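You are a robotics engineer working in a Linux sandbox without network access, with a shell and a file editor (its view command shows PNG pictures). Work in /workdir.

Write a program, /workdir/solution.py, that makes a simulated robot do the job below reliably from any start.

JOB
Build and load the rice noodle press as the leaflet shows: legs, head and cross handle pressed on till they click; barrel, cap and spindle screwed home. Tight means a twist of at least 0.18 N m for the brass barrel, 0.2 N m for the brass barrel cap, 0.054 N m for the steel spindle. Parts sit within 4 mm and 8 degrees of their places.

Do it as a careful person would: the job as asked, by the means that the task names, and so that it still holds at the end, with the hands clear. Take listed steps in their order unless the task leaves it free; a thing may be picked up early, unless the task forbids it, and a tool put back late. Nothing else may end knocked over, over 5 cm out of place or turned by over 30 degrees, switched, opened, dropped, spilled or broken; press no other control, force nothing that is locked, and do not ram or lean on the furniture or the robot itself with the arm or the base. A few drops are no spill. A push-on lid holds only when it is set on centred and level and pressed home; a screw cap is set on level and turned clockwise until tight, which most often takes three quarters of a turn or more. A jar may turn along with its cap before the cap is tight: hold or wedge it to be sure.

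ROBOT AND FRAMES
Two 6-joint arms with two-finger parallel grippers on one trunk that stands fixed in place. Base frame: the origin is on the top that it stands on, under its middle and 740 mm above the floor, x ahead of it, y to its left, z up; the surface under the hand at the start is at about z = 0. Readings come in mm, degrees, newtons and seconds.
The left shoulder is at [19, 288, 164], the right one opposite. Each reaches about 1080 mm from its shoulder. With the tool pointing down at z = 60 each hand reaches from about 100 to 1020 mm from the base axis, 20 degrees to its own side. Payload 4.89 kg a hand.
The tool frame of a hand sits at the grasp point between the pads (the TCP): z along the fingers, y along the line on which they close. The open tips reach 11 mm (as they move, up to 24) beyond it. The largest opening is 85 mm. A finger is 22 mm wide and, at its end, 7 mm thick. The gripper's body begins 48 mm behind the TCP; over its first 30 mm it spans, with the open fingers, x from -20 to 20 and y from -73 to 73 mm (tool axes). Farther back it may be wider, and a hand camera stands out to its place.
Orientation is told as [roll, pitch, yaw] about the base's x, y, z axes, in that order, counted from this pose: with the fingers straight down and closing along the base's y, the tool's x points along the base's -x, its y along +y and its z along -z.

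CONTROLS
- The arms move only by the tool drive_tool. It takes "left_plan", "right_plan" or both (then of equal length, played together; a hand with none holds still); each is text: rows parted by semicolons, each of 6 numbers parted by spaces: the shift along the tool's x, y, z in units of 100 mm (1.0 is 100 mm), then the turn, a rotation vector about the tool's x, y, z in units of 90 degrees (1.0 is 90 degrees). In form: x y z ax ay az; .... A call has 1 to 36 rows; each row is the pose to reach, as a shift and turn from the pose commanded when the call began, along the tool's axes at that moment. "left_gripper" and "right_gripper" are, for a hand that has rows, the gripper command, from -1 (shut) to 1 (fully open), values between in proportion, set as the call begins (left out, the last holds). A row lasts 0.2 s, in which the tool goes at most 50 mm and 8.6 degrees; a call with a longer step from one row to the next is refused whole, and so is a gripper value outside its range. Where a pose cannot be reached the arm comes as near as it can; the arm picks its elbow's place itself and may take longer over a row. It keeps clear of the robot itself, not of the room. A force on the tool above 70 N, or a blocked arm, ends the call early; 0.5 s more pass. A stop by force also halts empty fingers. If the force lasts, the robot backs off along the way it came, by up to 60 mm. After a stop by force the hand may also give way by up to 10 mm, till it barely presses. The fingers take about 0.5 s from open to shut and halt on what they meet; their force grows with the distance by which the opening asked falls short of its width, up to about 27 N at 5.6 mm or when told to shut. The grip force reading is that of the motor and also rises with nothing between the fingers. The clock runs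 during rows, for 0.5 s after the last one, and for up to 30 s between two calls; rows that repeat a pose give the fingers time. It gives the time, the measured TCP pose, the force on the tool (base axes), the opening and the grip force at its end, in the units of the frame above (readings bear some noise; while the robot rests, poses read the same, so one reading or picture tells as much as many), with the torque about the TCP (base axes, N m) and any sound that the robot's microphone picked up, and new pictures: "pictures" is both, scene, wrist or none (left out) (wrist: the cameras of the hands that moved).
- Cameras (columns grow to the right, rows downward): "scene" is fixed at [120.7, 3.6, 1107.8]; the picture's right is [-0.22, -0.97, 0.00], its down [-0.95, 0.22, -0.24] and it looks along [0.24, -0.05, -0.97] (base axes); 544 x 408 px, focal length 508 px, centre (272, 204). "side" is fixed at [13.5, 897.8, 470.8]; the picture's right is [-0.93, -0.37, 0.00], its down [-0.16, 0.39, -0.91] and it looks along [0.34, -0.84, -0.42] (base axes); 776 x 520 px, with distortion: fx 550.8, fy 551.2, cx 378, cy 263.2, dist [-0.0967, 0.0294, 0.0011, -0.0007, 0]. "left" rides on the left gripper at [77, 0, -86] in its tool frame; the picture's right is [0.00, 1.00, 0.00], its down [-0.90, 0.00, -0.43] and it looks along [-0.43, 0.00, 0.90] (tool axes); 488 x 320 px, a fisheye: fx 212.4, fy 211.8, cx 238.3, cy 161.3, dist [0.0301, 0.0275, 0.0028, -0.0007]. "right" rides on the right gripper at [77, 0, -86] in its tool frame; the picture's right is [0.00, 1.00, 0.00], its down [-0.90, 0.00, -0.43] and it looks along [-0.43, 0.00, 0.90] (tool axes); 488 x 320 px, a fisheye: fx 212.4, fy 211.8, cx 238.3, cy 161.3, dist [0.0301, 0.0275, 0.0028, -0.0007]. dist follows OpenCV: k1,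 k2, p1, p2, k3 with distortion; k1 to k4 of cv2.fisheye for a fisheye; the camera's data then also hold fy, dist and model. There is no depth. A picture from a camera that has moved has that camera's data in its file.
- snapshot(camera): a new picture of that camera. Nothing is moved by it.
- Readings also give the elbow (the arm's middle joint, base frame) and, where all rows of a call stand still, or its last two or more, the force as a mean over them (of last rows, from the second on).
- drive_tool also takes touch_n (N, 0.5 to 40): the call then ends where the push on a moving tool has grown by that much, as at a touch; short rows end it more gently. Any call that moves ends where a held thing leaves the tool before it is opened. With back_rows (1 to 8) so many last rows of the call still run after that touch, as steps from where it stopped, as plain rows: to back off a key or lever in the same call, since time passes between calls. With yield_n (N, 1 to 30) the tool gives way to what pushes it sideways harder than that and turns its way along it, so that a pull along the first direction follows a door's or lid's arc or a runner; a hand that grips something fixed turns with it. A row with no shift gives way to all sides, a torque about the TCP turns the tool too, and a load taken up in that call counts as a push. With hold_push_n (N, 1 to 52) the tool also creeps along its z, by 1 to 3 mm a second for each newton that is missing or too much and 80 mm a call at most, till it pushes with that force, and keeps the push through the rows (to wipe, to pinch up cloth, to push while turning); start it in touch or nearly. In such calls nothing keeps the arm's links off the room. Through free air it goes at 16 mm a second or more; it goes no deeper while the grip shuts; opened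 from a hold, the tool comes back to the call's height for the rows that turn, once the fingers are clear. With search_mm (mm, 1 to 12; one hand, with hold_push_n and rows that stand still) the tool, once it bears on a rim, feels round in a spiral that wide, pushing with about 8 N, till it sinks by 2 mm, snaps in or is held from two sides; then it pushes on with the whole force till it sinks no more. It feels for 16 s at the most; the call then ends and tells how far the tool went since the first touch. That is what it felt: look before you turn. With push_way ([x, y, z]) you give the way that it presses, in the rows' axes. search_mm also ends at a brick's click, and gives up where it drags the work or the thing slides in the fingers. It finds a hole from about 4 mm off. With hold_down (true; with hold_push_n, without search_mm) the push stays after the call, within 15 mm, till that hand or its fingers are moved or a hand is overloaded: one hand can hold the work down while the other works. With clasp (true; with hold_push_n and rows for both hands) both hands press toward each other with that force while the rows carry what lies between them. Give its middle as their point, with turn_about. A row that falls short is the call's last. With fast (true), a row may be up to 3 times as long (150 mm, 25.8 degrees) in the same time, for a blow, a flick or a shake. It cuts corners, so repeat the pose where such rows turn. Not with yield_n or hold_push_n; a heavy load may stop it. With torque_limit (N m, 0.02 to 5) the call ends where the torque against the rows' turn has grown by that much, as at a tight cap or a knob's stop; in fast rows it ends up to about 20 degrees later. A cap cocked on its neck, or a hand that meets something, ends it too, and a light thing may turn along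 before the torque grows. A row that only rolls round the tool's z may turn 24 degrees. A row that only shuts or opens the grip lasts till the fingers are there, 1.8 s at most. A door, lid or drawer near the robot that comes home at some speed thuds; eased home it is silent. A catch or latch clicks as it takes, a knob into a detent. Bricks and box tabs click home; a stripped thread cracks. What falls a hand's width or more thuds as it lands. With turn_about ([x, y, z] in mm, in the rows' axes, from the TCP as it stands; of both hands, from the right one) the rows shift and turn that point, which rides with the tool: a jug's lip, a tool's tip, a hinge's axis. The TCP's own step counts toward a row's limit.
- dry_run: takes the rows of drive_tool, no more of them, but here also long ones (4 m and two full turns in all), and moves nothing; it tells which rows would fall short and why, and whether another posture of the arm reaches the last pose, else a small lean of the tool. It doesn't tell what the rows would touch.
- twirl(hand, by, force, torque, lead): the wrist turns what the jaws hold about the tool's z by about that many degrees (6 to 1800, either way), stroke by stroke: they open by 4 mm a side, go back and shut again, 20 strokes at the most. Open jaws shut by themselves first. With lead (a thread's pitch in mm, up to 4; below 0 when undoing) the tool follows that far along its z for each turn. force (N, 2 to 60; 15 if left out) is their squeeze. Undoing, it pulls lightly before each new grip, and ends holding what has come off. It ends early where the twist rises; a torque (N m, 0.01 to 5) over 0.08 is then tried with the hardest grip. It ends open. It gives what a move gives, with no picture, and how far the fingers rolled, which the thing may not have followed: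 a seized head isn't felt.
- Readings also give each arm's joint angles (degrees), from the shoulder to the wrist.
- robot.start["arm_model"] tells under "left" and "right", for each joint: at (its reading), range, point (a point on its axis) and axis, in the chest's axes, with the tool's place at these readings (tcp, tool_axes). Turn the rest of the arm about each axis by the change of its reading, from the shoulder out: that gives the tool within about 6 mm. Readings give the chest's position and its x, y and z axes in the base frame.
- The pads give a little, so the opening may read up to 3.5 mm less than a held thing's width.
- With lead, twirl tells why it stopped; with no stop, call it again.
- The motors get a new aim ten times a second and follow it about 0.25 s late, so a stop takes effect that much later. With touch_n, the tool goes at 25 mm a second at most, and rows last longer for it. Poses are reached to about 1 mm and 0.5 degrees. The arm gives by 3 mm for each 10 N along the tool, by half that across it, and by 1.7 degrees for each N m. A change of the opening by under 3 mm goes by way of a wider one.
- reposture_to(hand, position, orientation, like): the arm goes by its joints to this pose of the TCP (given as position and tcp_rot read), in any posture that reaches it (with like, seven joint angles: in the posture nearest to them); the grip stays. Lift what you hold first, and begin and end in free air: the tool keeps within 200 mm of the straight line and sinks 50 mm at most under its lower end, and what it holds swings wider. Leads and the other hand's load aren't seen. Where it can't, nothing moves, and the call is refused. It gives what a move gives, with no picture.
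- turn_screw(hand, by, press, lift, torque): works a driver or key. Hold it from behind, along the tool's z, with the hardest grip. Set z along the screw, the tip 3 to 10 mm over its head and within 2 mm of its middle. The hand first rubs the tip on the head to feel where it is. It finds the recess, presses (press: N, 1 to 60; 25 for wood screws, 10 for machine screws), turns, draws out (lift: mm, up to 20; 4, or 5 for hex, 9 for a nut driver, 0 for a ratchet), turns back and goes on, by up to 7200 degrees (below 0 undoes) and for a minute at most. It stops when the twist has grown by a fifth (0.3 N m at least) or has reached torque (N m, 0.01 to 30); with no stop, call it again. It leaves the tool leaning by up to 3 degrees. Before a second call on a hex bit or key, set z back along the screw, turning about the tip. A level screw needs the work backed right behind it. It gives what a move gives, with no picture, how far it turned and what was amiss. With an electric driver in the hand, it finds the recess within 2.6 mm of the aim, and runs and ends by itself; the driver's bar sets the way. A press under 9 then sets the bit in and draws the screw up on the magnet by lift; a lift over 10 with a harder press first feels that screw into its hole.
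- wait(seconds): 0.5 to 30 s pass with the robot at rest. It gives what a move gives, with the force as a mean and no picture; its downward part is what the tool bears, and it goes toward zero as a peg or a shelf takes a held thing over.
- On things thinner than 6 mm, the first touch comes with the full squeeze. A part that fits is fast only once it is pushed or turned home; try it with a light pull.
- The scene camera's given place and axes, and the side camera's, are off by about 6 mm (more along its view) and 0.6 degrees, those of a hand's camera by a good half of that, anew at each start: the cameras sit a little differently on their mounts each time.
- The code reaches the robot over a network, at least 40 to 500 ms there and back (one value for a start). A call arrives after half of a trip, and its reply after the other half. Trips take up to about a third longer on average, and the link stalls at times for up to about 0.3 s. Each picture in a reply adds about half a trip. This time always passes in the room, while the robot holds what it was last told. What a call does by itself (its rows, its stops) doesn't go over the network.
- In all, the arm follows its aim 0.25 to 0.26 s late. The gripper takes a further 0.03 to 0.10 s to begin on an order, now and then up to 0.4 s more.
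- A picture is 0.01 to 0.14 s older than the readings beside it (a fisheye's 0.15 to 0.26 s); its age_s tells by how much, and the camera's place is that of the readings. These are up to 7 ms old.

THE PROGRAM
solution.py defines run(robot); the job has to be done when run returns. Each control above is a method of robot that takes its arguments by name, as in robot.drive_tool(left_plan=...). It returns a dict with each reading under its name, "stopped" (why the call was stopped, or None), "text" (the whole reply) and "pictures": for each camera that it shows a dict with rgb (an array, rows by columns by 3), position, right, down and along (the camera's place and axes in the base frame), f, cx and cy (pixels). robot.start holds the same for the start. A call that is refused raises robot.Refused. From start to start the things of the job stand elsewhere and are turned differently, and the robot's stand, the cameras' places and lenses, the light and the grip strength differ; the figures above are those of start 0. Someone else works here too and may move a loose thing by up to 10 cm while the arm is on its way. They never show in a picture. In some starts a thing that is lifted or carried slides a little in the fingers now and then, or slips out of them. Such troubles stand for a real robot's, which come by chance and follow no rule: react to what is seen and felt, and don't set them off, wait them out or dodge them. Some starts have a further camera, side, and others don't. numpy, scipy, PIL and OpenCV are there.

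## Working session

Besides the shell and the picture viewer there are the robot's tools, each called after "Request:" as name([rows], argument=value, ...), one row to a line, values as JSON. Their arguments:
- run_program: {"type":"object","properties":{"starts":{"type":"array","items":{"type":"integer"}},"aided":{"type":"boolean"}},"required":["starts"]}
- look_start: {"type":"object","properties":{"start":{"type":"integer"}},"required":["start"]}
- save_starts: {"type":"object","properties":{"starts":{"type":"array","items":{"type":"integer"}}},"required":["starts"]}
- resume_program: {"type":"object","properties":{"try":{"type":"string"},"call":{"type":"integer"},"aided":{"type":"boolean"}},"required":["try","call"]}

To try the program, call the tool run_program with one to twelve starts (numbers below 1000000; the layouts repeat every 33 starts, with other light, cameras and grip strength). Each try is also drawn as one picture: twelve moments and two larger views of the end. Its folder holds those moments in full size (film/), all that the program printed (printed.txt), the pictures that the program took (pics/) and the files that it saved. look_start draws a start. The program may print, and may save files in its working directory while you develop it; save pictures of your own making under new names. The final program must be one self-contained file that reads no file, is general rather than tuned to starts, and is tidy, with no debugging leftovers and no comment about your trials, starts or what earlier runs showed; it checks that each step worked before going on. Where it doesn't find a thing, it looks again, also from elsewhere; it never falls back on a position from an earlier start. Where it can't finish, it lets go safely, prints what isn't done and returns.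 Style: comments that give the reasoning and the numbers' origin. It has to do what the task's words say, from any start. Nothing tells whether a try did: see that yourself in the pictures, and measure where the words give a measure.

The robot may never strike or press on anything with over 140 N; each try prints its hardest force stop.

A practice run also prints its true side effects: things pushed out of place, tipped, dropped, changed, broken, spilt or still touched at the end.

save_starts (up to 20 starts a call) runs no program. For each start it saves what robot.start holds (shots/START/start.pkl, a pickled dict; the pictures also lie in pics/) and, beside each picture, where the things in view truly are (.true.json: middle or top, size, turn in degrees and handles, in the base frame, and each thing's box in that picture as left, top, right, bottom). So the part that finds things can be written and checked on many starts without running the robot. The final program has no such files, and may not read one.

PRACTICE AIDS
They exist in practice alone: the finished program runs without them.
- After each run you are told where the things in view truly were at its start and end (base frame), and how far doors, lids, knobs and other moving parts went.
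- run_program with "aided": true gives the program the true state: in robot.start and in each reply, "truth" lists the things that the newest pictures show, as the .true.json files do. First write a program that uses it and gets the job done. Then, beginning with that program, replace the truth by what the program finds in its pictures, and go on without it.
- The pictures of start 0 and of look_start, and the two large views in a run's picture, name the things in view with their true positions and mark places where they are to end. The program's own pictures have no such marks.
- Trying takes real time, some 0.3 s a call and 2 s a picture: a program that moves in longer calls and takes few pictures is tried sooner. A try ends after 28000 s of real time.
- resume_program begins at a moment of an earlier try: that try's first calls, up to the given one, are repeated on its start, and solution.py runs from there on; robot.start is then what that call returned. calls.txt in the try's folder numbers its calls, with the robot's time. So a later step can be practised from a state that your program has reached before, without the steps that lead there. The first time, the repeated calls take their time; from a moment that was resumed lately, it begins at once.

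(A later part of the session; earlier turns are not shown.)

```bash
cd /workdir && wc -l src/*.py dev/*.py && ls runs | tail -30
```

```text
   208 src/s1_geometry.py
   217 src/s2_shapes.py
   409 src/s3_vision.py
   326 src/s4_motion.py
   149 src/s5_planning.py
   588 src/s6_job.py
    30 dev/base0.py
    40 dev/cam.py
    47 dev/colors.py
    18 dev/crops.py
    32 dev/dims.py
    59 dev/ds.py
    54 dev/kin.py
    14 dev/lint.py
    38 dev/main_data.py
    71 dev/main_dev.py
    19 dev/main_dry.py
    34 dev/main_mech1.py
     9 dev/main_mech2.py
    23 dev/main_mech3.py
    15 dev/mont.py
    33 dev/plan_test.py
    97 dev/pre.py
    28 dev/rv.py
    13 dev/snd.py
  2571 total
014_start0
015_start0
016_start0
017_start0
018_start0
019_start0
020_start0
021_start0
022_start0
023_start0
024_start0
025_start1
025_start22
026_start22
027_start0
027_start27
028_start0
028_start27
029_start0
029_start1
029_start11
029_start14
029_start2
029_start20
029_start22
029_start24
029_start28
029_start3
029_start30
029_start8
```

```bash
cd /workdir && cat src/s6_job.py | head -520
```

```text
# ---------------------------------------------------------------------------------- the bench

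# Tool place, pitch and yaw for the right hand's first look round; the left hand's are mirrored.
# The last two turn the camera about, which shows up the error of its mount.
SURVEY = [((440, -370, 260), 5, 0), ((370, -375, 220), 30, 0), ((350, -250, 220), 30, 0),
          ((420, -220, 250), 0, 0), ((350, -110, 220), 30, 0), ((400, -60, 250), 0, 0),
          ((330, -60, 160), -10, -70), ((330, -60, 160), 10, 130)]
LEGS = ("leg 1", "leg 2", "leg 3")
LEAFLET_ORDER = (*LEGS, "dish", "head", "disc", "barrel", "dough", "piston", "cap", "spindle", "handle")


def kind_of(name):
    return "leg" if name in LEGS else name


class Bench:
    """Keeps track of where things are, by looking with the hands' cameras."""

    def __init__(self, robot):
        self.room, self.readings = Room(), dict(robot.start, clicked=0)
        self.things = self.room.things
        self.arms = [Arm(robot, side, self.room, self.readings) for side in SIDES]
        self.arms[0].other, self.arms[1].other = self.arms[::-1]
        self.built = {}  # the parts in the press, with their poses on the base
        self.doubted, self.fallen = set(), set()

    def others(self, name):
        return [thing for other, thing in self.things.items() if other != name]

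    def sweep(self, offset=0 * Z):
        views = []
        for arm in self.arms[::-1]:
            for place, pitch, yaw in SURVEY:
                mirror = MIRROR[arm.side]
                pose = tool_pose((place + offset) * mirror, 0, pitch, yaw * mirror[1])
                joints = solve_arm(arm.side, pose)
                if joints is None:
                    continue
                slack, things, _ = arm.clearance(joints, FULL_OPEN, planning=True)
                if slack[0] > 0 and things[0] > 25:
                    arm.travel(pose, None if arm.load else FULL_OPEN)
                    views.append(arm.look())
        return views

    def votes(self, views, centre=400 * X, reach=900.0):
        """Votes over the table round a centre, and at which of their places a thing can be."""
        low = np.maximum(centre - reach, (30, self.room.right_edge, 0))
        high = np.minimum(centre + reach, (BACK_WALL, self.room.left_edge + 80, 0))
        votes = Votes(views, (*low[:2], 3), (*high[:2], 76), 4)
        x, y, _ = np.moveaxis(votes.points[0], -1, 0)
        return votes, (self.room.fixed_distance(votes.points[1]) > 12) & (y < self.room.left_edge + 10) \
            & (np.hypot(x - SHOULDER[0], abs(y) + SHOULDER[1]) > 80)

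    def survey(self):
        views = self.sweep()
        for arm in self.arms:
            learn_table_colour([view for view in views if view.camera is arm.camera])
        self.room.right_edge, self.room.left_edge = table_edges(views)
        leaflet = find("leaflet", Votes(views, (400, -480, 10), (760, 480, 270), 12), views, [])
        if leaflet:
            self.things["leaflet"] = leaflet
        # The base and the boards are plain enough to be found with the cameras as given. Fitted in
        # all views at once, they show the error of the mounts; then they are found anew.
        for least in (0.1, FAIR_SCORE):
            votes, allowed = self.votes(views)
            y = votes.points[0, ..., 1]
            found = {name: find(name, votes, views, self.others(name), allowed & side, least=least)
                     for name, side in (("base", True), ("left board", y > 0), ("right board", y < 0))}
            adjust([thing for thing in found.values() if thing], views,
                   cameras=[arm.camera for arm in self.arms], blurs=(4, 2, 1, 0.6))
        for name, thing in found.items():
            self.take_note(name, thing, votes)
        posts = [(name, "left board", holder) for name, holder in zip(LEGS, HOLDERS)]
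        for name, board, post in posts + [(name, "right board", post) for name, post in POSTS.items()]:
            if board in self.things:
                level = shift(0, 0, POST_LEVELS[kind_of(name)])
                thing = Thing(kind_of(name), self.things[board].pose @ post @ level)
                thing.views, near = list(views), nearest_views(thing, views, 4)
                adjust([thing], near, self.others(name))
                if rate(thing, near, self.others(name)) > FAIR_SCORE:
                    self.take_note(name, thing, votes)
        # Large and distinct parts first, so that their votes don't mislead the search for the rest.
        for name in ("head", "dish", "barrel", "cap", "disc", "handle", "piston", "dough", "spindle", *LEGS):
            if name not in self.things:
                thing = find(kind_of(name), votes, views, self.others(name), allowed)
                self.take_note(name, thing, votes)

    def take_note(self, name, thing, votes=None):
        if thing is None:
            self.doubted.add(name)
            return
        self.doubted.discard(name)
        if name == "base" and "base" in self.things:  # keep the sockets' numbers
            change = yaw_of(inverse(self.things["base"].pose) @ thing.pose)
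            thing.pose = thing.pose @ turn((wrap(change, 120) - change) * Z)
        self.things[name] = thing
        if name == "base":
            for part, place in self.built.items():
                self.things[part].pose = thing.pose @ place
        if votes is not None:
            votes.strike(thing)

    def look_at(self, target, views=(), distance=205.0):
        """A new view of the target from another direction than these views have, in a list."""
        seen_from = [unit(target - view.eye) for view in views]
        arms = [arm for arm in self.arms if arm.load] or self.arms
        choices = [(*arm.viewpoint(target, seen_from, distance), arm) for arm in arms]
        _, pose, arm = min(choices, key=lambda choice: choice[0])
        if pose is None:
            return []
        arm.travel(pose, None if arm.load else FULL_OPEN)
        return [arm.look()]

    def search(self, name):
        """Looks for a thing round its last place, from several sides; then all over the bench."""
        views, old = [], self.things.get(name)
        for attempt in range(0 if old else 2, 4):
            if attempt < 2:
                centre, reach = np.r_[old.centre[:2], 20], 130 + old.radius + 60 * attempt
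                for _ in range(2):
                    views += self.look_at(centre, views, 230 + 40 * attempt + old.radius / 2)
            else:
                centre, reach = 400 * X, 900
                views += self.sweep((attempt - 2) * np.array([40, -50, 30]))
            if not views:
                continue
            others = [thing for other, thing in self.things.items() if other not in self.doubted | {name}]
            votes, allowed = self.votes(views, centre, reach)
            for other in others:
                if other.kind not in FIXTURES:
                    votes.strike(other)
            thing = find(kind_of(name), votes, views, others, allowed, name in self.fallen)
            if thing is not None:
                return self.take_note(name, thing)
        raise Trouble(f"the {name} is nowhere to be seen")

    def clear_doubts(self):
        for name in sorted(self.doubted, key=lambda name: (name not in FIXTURES, name)):
            self.search(name)

    def inspect(self, name):
        """Two near views from different sides tell how a leaning or lying part really lies."""
        thing, views = self.things[name], []
        for _ in range(2):
            views += self.look_at(thing.centre, views)
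        if views:
            votes, allowed = self.votes(views, thing.centre, thing.radius + 30)
            fits = [fit_from(thing, views, self.others(name)),
                    find(thing.kind, votes, views, self.others(name), allowed, name in self.fallen)]
            fits = [fit for fit in fits if fit is not None and fit.score > FAIR_SCORE]
            self.take_note(name, max(fits, key=lambda fit: fit.weight, default=None))
            self.things[name].inspected = True

    def as_seen(self, name, view):
        """The thing as this view alone places it, within a few mm of where it was; or None if
        too little of it would show."""
        thing, others = self.things[name], self.others(name)
        scans = scans_of(thing, [view], others, 2)
        if not scans or scans[0].count < 25 or scans[0].share < (0.25 if thing.kind in FIXTURES else 0.45):
            return None
        trial = Thing(thing.kind, thing.pose)
        slide(trial, [view], others, grid(6, 6, 0, 2))
        adjust([trial], [view], others, blurs=(1.5, 0.7))
        rate(trial, [view], others)
        return trial

    def confirm(self, name, view):
        """Refines a thing's pose with a new view, or comes to doubt it. While it hasn't moved, the
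        older views still hold."""
        thing, others, trial = self.things[name], self.others(name), self.as_seen(name, view)
        if trial is None:
            return
        still = Thing(thing.kind, thing.pose)
        still.play, still.views, still.inspected = thing.play, [view, *thing.views], thing.inspected
        adjust([still], [view] + nearest_views(still, thing.views, 2), others, blurs=(1.0, 0.6))
        trial.play, trial.views = thing.play, [view]
        best = still if rate(still, [view], others) > 0.75 * trial.score else trial
        self.take_note(name, best if best.score > POOR_SCORE else None)

    def check_neighbours(self, name, view):
        """Anything near enough to have been moved into the hand's way has to be where it was."""
        thing = self.things[name]
        for other, neighbour in list(self.things.items()):
            apart = np.linalg.norm(neighbour.centre - thing.centre) - neighbour.radius - thing.radius
            if other not in (name, "leaflet", *self.built) and apart < 130:
                trial = self.as_seen(other, view)
                if trial is not None and trial.score < POOR_SCORE / 2:
                    self.doubted.add(other)

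    def fit_load(self, arm, view):
        """Measures how the part sits in the fingers. The pads centre it between them; along
        them it may be off a little, or by more if it has slid."""
        thing, others = self.things[arm.load], self.others(arm.load)
        closing, axis = arm.pose[:3, 1], thing.pose[:3, 2]
        pivot = apply(arm.pose, (0, 0, tip_reach(arm.opening) - 6))
        axes = np.array([unit(np.cross(closing, axis)), closing, axis])
        moves = np.block([[axes, np.zeros((3, 3))],
                          [np.radians(np.cross(axes, thing.centre - pivot)), axes]]).T
        spin = 1.0 * (thing.kind in ("head", "handle", "dish"))
        fits = []
        for spreads in ((1, 0.3, 0.5, 0.4, 1.5, 2 * spin), (4, 0.3, 5, 0.4, 8, 3 * spin)):
            trial = Thing(thing.kind, thing.pose)
            trial.play = moves * spreads
            if thing.kind == "dish":  # pinched at its wall, it may also nod
                trial.play[:, 3] *= 8
            if fits:
                steps = itertools.product(range(-6, 7, 2), [0], range(-12, 7, 2), [0], range(-12, 13, 3), [0])
                slide(trial, [view], others, np.array(list(steps)) @ moves.T)
            adjust([trial], [view], others)
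            rate(trial, [view], others)
            fits.append(trial)
        firm, slid = fits
        best = slid if slid.score > max(FAIR_SCORE, 1.25 * firm.score + 0.1) else firm
        thing.pose, thing.score = best.pose, best.score
        arm.hold = inverse(arm.pose) @ best.pose
        return firm, slid


# ---------------------------------------------------------------------------------- the job

STROKE = 174.0


class Job(Bench):
    def seats(self, name):
        """The poses on the base that the part may take."""
        part = PARTS[kind_of(name)]
        # The leaflet shows the handle square to the line from the middle to one leg.
        frame = SOCKETS[LEGS.index(name)] if name in LEGS else turn(90 * Z * (name == "handle"))
        return [frame @ shift(0, 0, part.seat) @ turn(yaw * Z) for yaw in range(0, 360, part.symmetry)]

    def plan(self, name, shunned):
        """A move into the press; failing that, to a free spot where the part is handier.
        Returns the plan and whether it leads into the press."""
        thing = self.things[name]
        ends = [thing.pose]
        if thing.kind in REVERSIBLE:
            ends = [end for end in (thing.pose, thing.pose @ shift(0, 0, thing.high[2]) @ turn(180 * X))
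                    if end[2, 2] > -0.5]

        def cheapest(places, in_press):
            plans = []
            for thing.pose in ends:
                plans.append(plan_move(self.arms, name, places(), in_press, shunned))
            k = np.argmin([plan.cost for plan in plans])
            thing.pose = ends[k]
            return plans[k]

        plan = cheapest(lambda: [self.things["base"].pose @ seat for seat in self.seats(name)], True)
        if plan.arm:
            return plan, True
        for upright, spot in itertools.product((True, False), free_spots(self.room, name)[:12:4]):
            def places():
                pose = np.eye(4) if upright else shift(-thing.centre) @ thing.pose
                rest = shift(spot - lowest(Thing(thing.kind, pose)) * Z)
                return [rest @ turn(yaw * Z) @ pose for yaw in range(0, 360, 15 if upright else 30)]
            plan = cheapest(places, False)
            if plan.arm:
                return plan, False
        raise Trouble(f"the {name} can't be grasped where it is")

    def take(self, name):
        """Picks the part up and returns the plan that it is held for."""
        shunned, kind = [], kind_of(name)
        width = PARTS[kind].width
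        for _ in range(10):
            self.clear_doubts()
            if self.things[name].play is LOOSE and not self.things[name].inspected:
                self.inspect(name)
                continue
            plan, in_press = self.plan(name, shunned)
            arm, grasp = plan.arm, grasp_pose(kind, plan.grasp)
            planned = self.things[name].pose @ grasp
            try:
                arm.travel(planned @ shift(0, 0, -HOVER), width + GAPE)
            except Trouble:
                shunned.append((arm.side, plan.grasp.tilt))
                continue
            view = arm.look()
            self.confirm(name, view)
            self.check_neighbours(name, view)
            tool = self.things[name].pose @ grasp
            if self.doubted or gap(tool, planned) > 8 or np.isinf(pick_costs(arm, name, [tool])[0]):
                continue
            if self.grip(arm, tool, width):
                arm.load, arm.hold = name, inverse(grasp)
                self.things[name].views = []
                arm.line(shift(0, 0, 25) @ arm.aim, 0.2, rest=0)
                arm.line(shift(0, 0, 65) @ arm.aim, 0.5)
                self.check_hold(arm)
                return plan, in_press
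            arm.set_opening(width + GAPE)
            arm.back_off()
            shunned.append((arm.side, plan.grasp.tilt))
            self.doubted.add(name)
        raise Trouble(f"the {name} could not be picked up")

    def grip(self, arm, tool, width):
        """Comes down round a part, feeling for anything in the way, and shuts the fingers."""
        arm.line(tool @ shift(0, 0, -HOVER + 15), 0.5, rest=0)
        if not arm.line(tool, 0.15, touch_n=6)["arrived"]:
            return False
        arm.settle(tool)
        arm.set_opening(0)
        return self.holds(arm, width)

    def holds(self, arm, width):
        # Empty fingers read 0.2 mm, the dish's wall 4; the pads give by up to 3.5 mm.
        return abs(arm.opening - width) < 3.5 if width else 1.2 < arm.opening < 8

    def check_hold(self, arm):
        if not self.holds(arm, PARTS[kind_of(arm.load)].width):
            raise Slipped(f"the {arm.load} has slipped out of the fingers")

    def let_go(self, arm):
        width, arm.load = PARTS[kind_of(arm.load)].width, None
        arm.set_opening(width + (GAPE if width == 0 else 10))
        arm.back_off()

    def bring(self, arm, name, seat):
        """Carries the part to just over its mate; returns the tool's pose with the part seated."""
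        part = PARTS[kind_of(name)]
        for _ in range(4):
            self.clear_doubts()
            planned = self.things["base"].pose @ seat
            arm.travel(shift(0, 0, part.rim - part.seat + 45) @ planned @ inverse(arm.hold))
            self.check_hold(arm)
            view = arm.look()
            self.fit_load(arm, view)
            self.confirm("base", view)
            if not self.doubted and gap(self.things["base"].pose @ seat, planned) < 8:
                seated = self.things["base"].pose @ seat @ inverse(arm.hold)
                near = shift(0, 0, part.rim - part.seat + 5) @ seated
                arm.line(shift(0, 0, 12) @ near, 0.3, rest=0)
                if arm.line(near, 0.1, touch_n=4)["arrived"]:
                    arm.settle(near, 0.45)
                return seated
        raise Trouble("the press is not where it was seen")

    def lower(self, arm, seated):
        """Lowers the part until it touches or is as deep as the fingers can take it. If it bears
        on the rim, it feels for the hole. Returns whether it is in."""
        kind = kind_of(arm.load)
        goal = seated[2, 3] + let_go_height(kind, inverse(arm.hold)) - PARTS[kind].seat
        touch, slack = 12 if kind in CLICKERS else 4, 6 if kind == "dish" else 3
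        arm.line(shift(0, 0, goal - 3 - arm.pose[2, 3]) @ arm.aim, 0.06, touch_n=touch)
        if arm.pose[2, 3] > goal + slack and kind != "dish":
            arm.drive([arm.aim] * 3, hold_push_n=max(touch, 9), search_mm=3.5, push_way=arm.downward)
        self.check_hold(arm)
        return arm.pose[2, 3] < goal + slack

    def put_in(self, name):
        """One go at bringing a part from the bench into its place. Returns whether it is there."""
        plan, in_press = self.take(name)
        arm = plan.arm
        if not in_press:
            return self.set_aside(arm, plan.place)
        seat = self.nearest_seat(name, plan.place)
        for _ in range(3):
            if self.lower(arm, self.bring(arm, name, seat)):
                break
            arm.line(shift(0, 0, 30) @ arm.aim, 0.2)
        else:
            return self.set_aside(arm)
        if name in THREADS:
            return self.check_seated(name, self.screw_home(arm, name))
        self.let_go(arm)
        return self.check_seated(name)

    def nearest_seat(self, name, pose):
        on_base = inverse(self.things["base"].pose) @ pose
        return min(self.seats(name), key=lambda seat: np.linalg.norm(turn_of(inverse(seat) @ on_base)))

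    def set_aside(self, arm, place=None):
        """Puts the held part down on a free spot."""
        name, tool = arm.load, inverse(arm.hold)
        if place is None:
            places = [shift(spot) @ turn(yaw * Z) for spot in free_spots(self.room, name)[:24:4]
                      for yaw in range(0, 360, 30)]
            costs = place_costs(arm, name, places, tool, False)
            if not np.isfinite(costs).any():
                raise Trouble(f"there is no room to put the {name} down")
            place = places[costs.argmin()]
        arm.travel(shift(0, 0, 60) @ place @ tool)
        self.check_hold(arm)
        self.fit_load(arm, arm.look())
        arm.line(shift(0, 0, 15) @ place @ inverse(arm.hold), 0.3)
        arm.line(shift(0, 0, -22) @ arm.aim, 0.06, touch_n=3)
        self.let_go(arm)
        self.doubted.add(name)
        return False

    def check_seated(self, name, fast=True):
        """Looks whether the part that was let go at the press sits in its place. If it doesn't, it
        is noted where it is, or as lost. One that isn't fast counts as lying loose there."""
        last, kind, others = self.things[name], kind_of(name), self.others(name)
        seat = self.nearest_seat(name, last.pose)
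        place = self.things["base"].pose @ seat
        views = [arm.look() for arm in self.arms if not arm.parked]
        for attempt in range(4):
            seated = Thing(kind, place)
            seated.play = np.diag([1.5, 1.5, 1.5, 2, 2, 2])
            adjust([seated], views, others)
            sits = rate(seated, views, others) > POOR_SCORE and tilt_of(seated.pose) < 6 \
                and gap(seated.pose, place) < 3.5
            best = seated
            if not sits or seated.score < 1.5 * FAIR_SCORE or not fast:
                tries = [Thing(kind, moved(pose, last.centre, np.r_[0, 0, 0, lean]))
                         for pose in (place, last.pose) for lean in (0 * Z, *15 * heading(np.arange(0, 360, 60)))]
                for near in sorted(tries, key=lambda near: -slide(near, views, others, grid(8, 8, 8)))[:3]:
                    near.play = LOOSE
                    adjust([near], views, others)
                    if rate(near, views, others) > FAIR_SCORE and near.weight > 1.3 * best.weight + 10:
                        best, sits = near, gap(near.pose, place) < 3 and tilt_of(near.pose) < 5
            if sits and fast:
                self.things[name], self.built[name] = Thing(kind, place), seat
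                return True
            if best.score > FAIR_SCORE and len(views) > 1:
                self.things[name], best.play, best.inspected, best.views = best, LOOSE, True, views
                if attempt > 1 or kind not in SUNK or gap(best.pose, place) > 45:
                    return False
                self.press(best.centre + best.high[2] / 2 * Z, 0, 4)  # it may just have caught on a rim
                views = []
            views += self.look_at(seated.centre, views)
        self.mislay(name)
        return False

    def mislay(self, name):
        """The part has fallen; it will be looked for from the spot under its last place."""
        thing = self.things[name]
        thing.pose = shift(0, 0, -lowest(thing)) @ thing.pose
        self.doubted.add(name)
        self.fallen.add(name)

    def screwing_pose(self, arm, name, axis):
        """The arm and the tool's pose, on the seated part, from which a whole stroke is free."""
        part, choices = PARTS[name], []
        for other in self.arms:
            starts = [axis @ grasp_pose(name, Grasp(part.holds[0], azimuth, 0, 0))
                      for azimuth in range(0, 360, 15)]
            ways = [[shift(0, 0, 60) @ start] + [start @ turn(a * Z) for a in np.linspace(0, STROKE + 20, 7)]
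                    for start in starts]
            costs = ways_cost(other, ways, part.width + 10, (name,)) + 30 * (other is not arm)
            choices.append((costs.min(), other, starts[costs.argmin()]))
        cost, arm, start = min(choices, key=lambda choice: choice[0])
        if np.isinf(cost):
            raise Trouble(f"there is no room to turn the {name}")
        return arm, start

    def screw_home(self, arm, name):
        """Starts the thread as the part is held, then turns it stroke by stroke. Returns whether it
        came tight at the thread's end; if it jams before, it is turned out again."""
        part, thread, pose = PARTS[name], THREADS[name], self.things[name].pose
        middle = (pose[:2, 3] + self.things["base"].pose[:2, 3]) / 2
        travel, turned, tight = 360 * thread.turns, 0.0, False
        rows = [pose @ turn(-angle * Z) @ inverse(pose) @ arm.aim
                for angle in np.linspace(0, FIRST_STROKE, 11)[1:]]
        if np.isfinite(ways_cost(arm, [[arm.aim, *rows[3::3]]], part.width, (name,), 0)[0]):
            arm.drive(rows, hold_push_n=4, push_way=arm.downward)
            turned = FIRST_STROKE
        turner, home = self.screwing_pose(arm, name, shift(*middle, part.seat))
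        if turner is not arm or angle_between(arm.aim[:3, 2], -Z) > 4:
            self.let_go(arm)
            turner.travel(shift(0, 0, HOVER) @ home, part.width + GAPE)
            turner.line(shift(0, 0, (travel - turned) * thread.pitch / 360) @ home, 0.2, touch_n=6)
        arm, arm.load = turner, None

        def stroke(angle, squeeze):
            """Takes a new grip and turns; returns the twist at the end, or None with no grip."""
            start = shift(0, 0, max(0, travel - turned) * thread.pitch / 360) @ home
            start = start @ turn(max(0, -angle) * Z)
            arm.set_opening(part.width + 9)
            back = (solve_arm(arm.side, start)[5] - arm.joints[5]) * MIRROR[arm.side][1]
            arm.roll(back, arm.aim[2, 3] - start[2, 3])
            if gap(arm.aim, start) > 2 or np.linalg.norm(turn_of(inverse(start) @ arm.aim)) > 1:
                arm.line(start, 0.2, rest=0)
            arm.settle(start)
            arm.set_opening(part.width - squeeze)
            if not self.holds(arm, part.width):
                return None
            arm.roll(angle, angle * thread.pitch / 360 + 1)  # 1 mm more keeps a push of 3 N on it
            return arm.twist(thread.tight / 2)

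        while turned < 1.6 * travel and not tight:
            angle = np.clip(abs(travel + 30 - turned), 50, STROKE)
            twist = stroke(angle, thread.squeeze if turned < travel else 8)
            if twist is None:
                break
            tight, turned = twist > thread.tight + 0.025, turned + angle
        while tight and 0 < turned < 0.7 * travel and stroke(-STROKE, 8) is not None:
            turned -= STROKE
        self.things[name].pose = shift(*middle, part.seat + max(0, travel - turned) * thread.pitch / 360)
        arm.set_opening(part.width + 10)
        arm.back_off()
        return tight and turned > 0.7 * travel

    def press(self, point, opening, force):
        """Presses down on a point with the finger tips."""
        choices = []
        for arm in self.arms:
            for lean in (0, 12, 24, 36) if opening == 0 else (0,):
                tools = [shift(point) @ turn(lean * heading(way)) @ turn(yaw * Z) @ DOWN
                         @ shift(0, 0, -tip_reach(opening))
                         for way in range(0, 360, 30 if lean else 360) for yaw in range(0, 360, 30)]
                ways = [[shift(0, 0, 4 + lean / 4) @ tool, shift(0, 0, 15) @ tool @ shift(0, 0, -35)]
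                        for tool in tools]
                costs = ways_cost(arm, ways, opening) + lean
                for k in np.flatnonzero(np.isfinite(costs)):
                    far = np.abs(solve_arm(arm.side, tools[k]) - arm.joints).max()
                    choices.append((costs[k] + far / 4, arm, ways[k]))
                if np.isfinite(costs).any():
                    break
        if not choices:
            return
        _, arm, (near, away) = min(choices, key=lambda choice: choice[0])
        arm.travel(away, opening)
        arm.line(near, 0.3)
        arm.line(shift(0, 0, -16) @ near, 0.06, touch_n=force)
```

```bash
cd /workdir && sed -n 520,600p src/s6_job.py; cat src/s1_geometry.py
```

```text
        arm.line(shift(0, 0, -16) @ near, 0.06, touch_n=force)
        arm.line(away, 0.3)

    def press_joints(self, rounds):
        """A slight push from the side undoes the clicked joints, so they are pressed on again until
        as many have snapped as there are. Returns whether they have."""
        wanted = sum(kind_of(name) in CLICKERS for name in self.built)
        top = [name for name in self.built if name not in SUNK][-1]
        spots = [(name, 0) for name in LEGS[::-1] if name in self.built]
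        if top not in (*LEGS, "dish"):  # on the two rings, the tips stand on either side
            spots.insert(0, (top, {"head": 49, "barrel": 40, "cap": 9}.get(top, 0)))
        for count, (name, opening) in itertools.product(range(rounds), spots):
            if self.readings["clicked"] < wanted:
                thing = self.things[name]
                self.press(apply(thing.pose, thing.high * Z), opening, 8 + 6 * (count % 3))
        return self.readings["clicked"] >= wanted

    def free_hands(self, slipped):
        """After a step has gone wrong: empties the hands and finds out where the part is.
        Returns whether it happens to sit in its place."""
        for arm in self.arms:
            name, arm.aim = arm.load, arm.pose
            if name and not slipped:
                arm.line(shift(0, 0, 30) @ arm.aim, 0.3)
                self.set_aside(arm)
            elif name:
                arm.load = None
                arm.line(shift(0, 0, 30) @ arm.aim, 0.4)
                apart = self.things[name].centre - self.things["base"].centre
                if np.hypot(*apart[:2]) < 90:
                    arm.set_opening(FULL_OPEN)
                    return self.check_seated(name, name not in THREADS)
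                self.mislay(name)
        return False

    def fit_part(self, name):
        trouble = None
        for _ in range(8):
            try:
                if trouble and self.free_hands(isinstance(trouble, Slipped)):
                    return
                trouble = None
                if self.put_in(name):
                    return
            except Trouble as latest:
                trouble = latest
        raise trouble or Trouble(f"the {name} would not go into its place")

    def build(self):
        self.survey()
        for name in LEAFLET_ORDER:
            self.fit_part(name)
            self.press_joints(3 if name == "spindle" else 1)
        if not self.press_joints(6):
            raise Trouble("not all of the joints have clicked")


def run(robot):
    job = Job(robot)
    try:
        job.build()
    except (Trouble, robot.Refused) as trouble:
        missing = [name for name in LEAFLET_ORDER if name not in job.built]
        print(f"Not done: {trouble}. Not yet in the press: {', '.join(missing) or 'nothing'}.")
        with contextlib.suppress(Trouble, robot.Refused):
            job.free_hands(isinstance(trouble, Slipped))
    for arm in job.arms:
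        with contextlib.suppress(Trouble, robot.Refused):
            arm.park()
"""Builds and loads the rice noodle press in the order of its leaflet.

Lengths are mm, angles degrees, poses 4 x 4 matrices in the base frame. The parts are found and
measured with the two hand cameras, since the fixed cameras may stand anywhere.
"""
import contextlib
import itertools
from collections import namedtuple

import cv2
import numpy as np
from scipy import ndimage
from scipy.sparse import csgraph
from scipy.spatial.transform import Rotation

X, Y, Z = np.eye(3)
SIDES = ("left", "right")


class Trouble(Exception):
    """A step has not worked; the text tells how."""


class Slipped(Trouble):
    """A part has left the fingers."""


# ---------------------------------------------------------------------------------- geometry

def unit(v):
    return v / (np.linalg.norm(v, axis=-1, keepdims=True) + 1e-12)


def dot(a, b):
    return (a * b).sum(-1)


def shift(*v):
    pose = np.eye(4)
    pose[:3, 3] = v[0] if len(v) == 1 else v
    return pose


def turn(vector):
    pose = np.eye(4)
    pose[:3, :3] = Rotation.from_rotvec(vector, degrees=True).as_matrix()
    return pose


def turn_of(pose):
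    return Rotation.from_matrix(pose[:3, :3]).as_rotvec(degrees=True)


def inverse(pose):
    out = np.eye(4)
    out[:3, :3] = pose[:3, :3].T
    out[:3, 3] = -pose[:3, :3].T @ pose[:3, 3]
    return out


def apply(pose, points):
    return np.asarray(points, float) @ pose[:3, :3].T + pose[:3, 3]


def angle_between(a, b):
    return np.degrees(np.arccos(np.clip(unit(a) @ unit(b), -1, 1)))


def tilt_of(pose):
    return angle_between(pose[:3, 2], Z)


def yaw_of(pose):
    return np.degrees(np.arctan2(pose[1, 0], pose[0, 0]))


def wrap(angle, period=360.0):
    return (angle + period / 2) % period - period / 2


def heading(angle):
    angle = np.radians(angle)
    return np.stack([np.cos(angle), np.sin(angle), 0 * angle], -1)


def gap(a, b):
    return np.linalg.norm(a[:3, 3] - b[:3, 3])


def blend(a, b, share):
    pose = a @ turn(turn_of(inverse(a) @ b) * share)
    pose[:3, 3] = a[:3, 3] + (b[:3, 3] - a[:3, 3]) * share
    return pose


DOWN = turn(180 * Y)  # the tool's axes at roll, pitch and yaw 0


def tool_pose(position, roll=0.0, pitch=0.0, yaw=0.0):
    return shift(position) @ turn(yaw * Z) @ turn(pitch * Y) @ turn(roll * X) @ DOWN


# ---------------------------------------------------------------------------------- the arms

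# The right arm's chain as start["arm_model"] gives it; the left arm is its mirror image.
SHOULDER = np.array([60.0, -420.0, 164.0])
UPPER_ARM, FOREARM, OFFSET, WRIST, TOOL = 425.0, 392.0, 134.0, 100.0, 242.0
MIRROR = {"right": np.ones(3), "left": np.array([1.0, -1.0, 1.0])}
# Joint ranges less a few degrees. The elbow stops at 156, as dry_run refuses 159, and at 12 and
# the second wrist joint at 25 and 155 to stay off the poses where the arm could flip.
JOINT_LOW = np.array([-165.0, -90.0, 12.0, -60.0, 25.0, -170.0])
JOINT_HIGH = np.array([165.0, 108.0, 156.0, 267.0, 155.0, 170.0])


def chain(side, joints):
    """Tool poses and link capsules (start, end, radius) for rows of six joint angles."""
    swing, lift, bend, pitch, yaw, roll = np.radians(np.atleast_2d(joints)).T[:, :, None]
    ahead = np.cos(swing) * X + np.sin(swing) * Y
    aside = np.cos(swing) * Y - np.sin(swing) * X

    def leaning(angle):
        return np.sin(angle) * ahead + np.cos(angle) * Z

    shoulder = SHOULDER + 0 * ahead
    elbow = shoulder + UPPER_ARM * leaning(lift)
    wrist = elbow + FOREARM * leaning(lift + bend)
    link = leaning(lift + bend - pitch + np.pi / 2)
    centre = wrist + OFFSET * aside + WRIST * link
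    z = aside * np.cos(yaw) - leaning(lift + bend - pitch) * np.sin(yaw)
    x = -link * np.cos(roll) - np.cross(z, link) * np.sin(roll)
    flip = MIRROR[side]
    tool = np.zeros((len(z), 4, 4))
    tool[:, :3, 0], tool[:, :3, 2], tool[:, :3, 3] = x * flip, z * flip, (centre + TOOL * z) * flip
    tool[:, :3, 1], tool[:, 3, 3] = np.cross(tool[:, :3, 2], tool[:, :3, 0]), 1
    links = [  # the housings and tubes of this kind of arm, from the foot to the flange
        (shoulder - 150 * Z, shoulder - 140 * Z, 76), (shoulder - 100 * Z, shoulder + 20 * Z, 60),
        (shoulder + 38 * aside, shoulder + 158 * aside, 60),
        (shoulder + 138 * aside, elbow + 138 * aside, 52),
        (elbow + 5 * aside, elbow + 147 * aside, 60), (elbow + 7 * aside, wrist + 7 * aside, 40),
        (wrist - 13 * aside, wrist + OFFSET * aside, 42),
        (wrist + OFFSET * aside - 10 * link, centre + 10 * link, 42),
        (centre - 20 * z, centre + 130 * z, 42)]
    return tool, [(a * flip, b * flip, radius) for a, b, radius in links]


def solve_arm(side, pose):
    """Joint angles for a tool pose in the posture that the arms start in, or None."""
    x, z, tcp = (pose[:3, k] * MIRROR[side] for k in (0, 2, 3))
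    centre = tcp - TOOL * z - SHOULDER
    reach = np.hypot(centre[0], centre[1])
    if reach < OFFSET + 10:
        return None
    swing = np.degrees(np.arctan2(centre[1], centre[0]) - np.arcsin(OFFSET / reach))
    ahead, aside = heading(swing), heading(swing + 90)
    lean = np.arctan2(-z @ ahead, -z[2])
    link = ahead * np.cos(lean) - Z * np.sin(lean)
    out, up = (centre - WRIST * link) @ ahead, (centre - WRIST * link)[2]
    cosine = (out ** 2 + up ** 2 - UPPER_ARM ** 2 - FOREARM ** 2) / (2 * UPPER_ARM * FOREARM)
    if abs(cosine) > 1:
        return None
    bend = np.arccos(cosine)
    lift = np.arctan2(out, up) - np.arctan2(FOREARM * np.sin(bend), UPPER_ARM + FOREARM * cosine)
    roll = np.arctan2(x @ np.cross(link, z), -x @ link)
    joints = np.r_[swing, np.degrees([lift, bend, lift + bend - lean, np.arccos(z @ aside), roll])]
    return joints if np.all((joints >= JOINT_LOW) & (joints <= JOINT_HIGH)) else None


FULL_OPEN = 85.0


def tip_reach(opening):
    """How far the finger tips lie beyond the TCP: 11 mm open, 24 mm shut, on 57 mm links."""
    return np.sqrt(57.0 ** 2 - (opening / 2 - 5) ** 2) - 32.5


def hand_spheres(opening):
    """The gripper and its camera as spheres (x, y, z, radius) in the tool frame."""
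    tip, half = tip_reach(opening), opening / 2
    spheres = [(0, 0, -100, 40), (80, 0, -100, 21), (55, 0, -115, 12)]
    for sign in (-1, 1):
        spheres += [(x, sign * (half + 3.5), tip - back, 3.5)
                    for x in (-7.5, 0, 7.5) for back in (3.5, 10, 17, 24, 31)]
        spheres += [(x, sign * (half + 8), tip - 40, 9) for x in (-5, 5)]
        spheres += [(x, sign * (half + 12), tip - 54, 14) for x in (-5, 5)]
        spheres += [(0, sign * (0.6 * half + 28), tip - 72, 20), (0, sign * 22, -72, 24),
                    (8, sign * 12, -65, 14)]
    return np.array(spheres, float)


def link_spheres(links):
    """Capsules as rows of spheres: centres (poses, spheres, 3) and radii."""
    centres, radii = [], []
    for start, end, radius in links:
        count = int(np.linalg.norm(end[0] - start[0]) / radius) + 2
        centres.append(start[:, None] + (end - start)[:, None] * np.linspace(0, 1, count)[:, None])
        radii += [radius] * count
    return np.concatenate(centres, 1), np.array(radii, float)


def capsule_distance(points, start, end, radius):
    run, offset = end - start, points - start
    share = np.clip((offset * run).sum(-1) / ((run * run).sum(-1) + 1e-9), 0, 1)
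    return np.linalg.norm(offset - share[..., None] * run, axis=-1) - radius


def box_distance(points, low, high):
    over = np.maximum(low - points, points - high)
    return np.linalg.norm(np.maximum(over, 0), axis=-1) + np.minimum(over.max(-1), 0)
```

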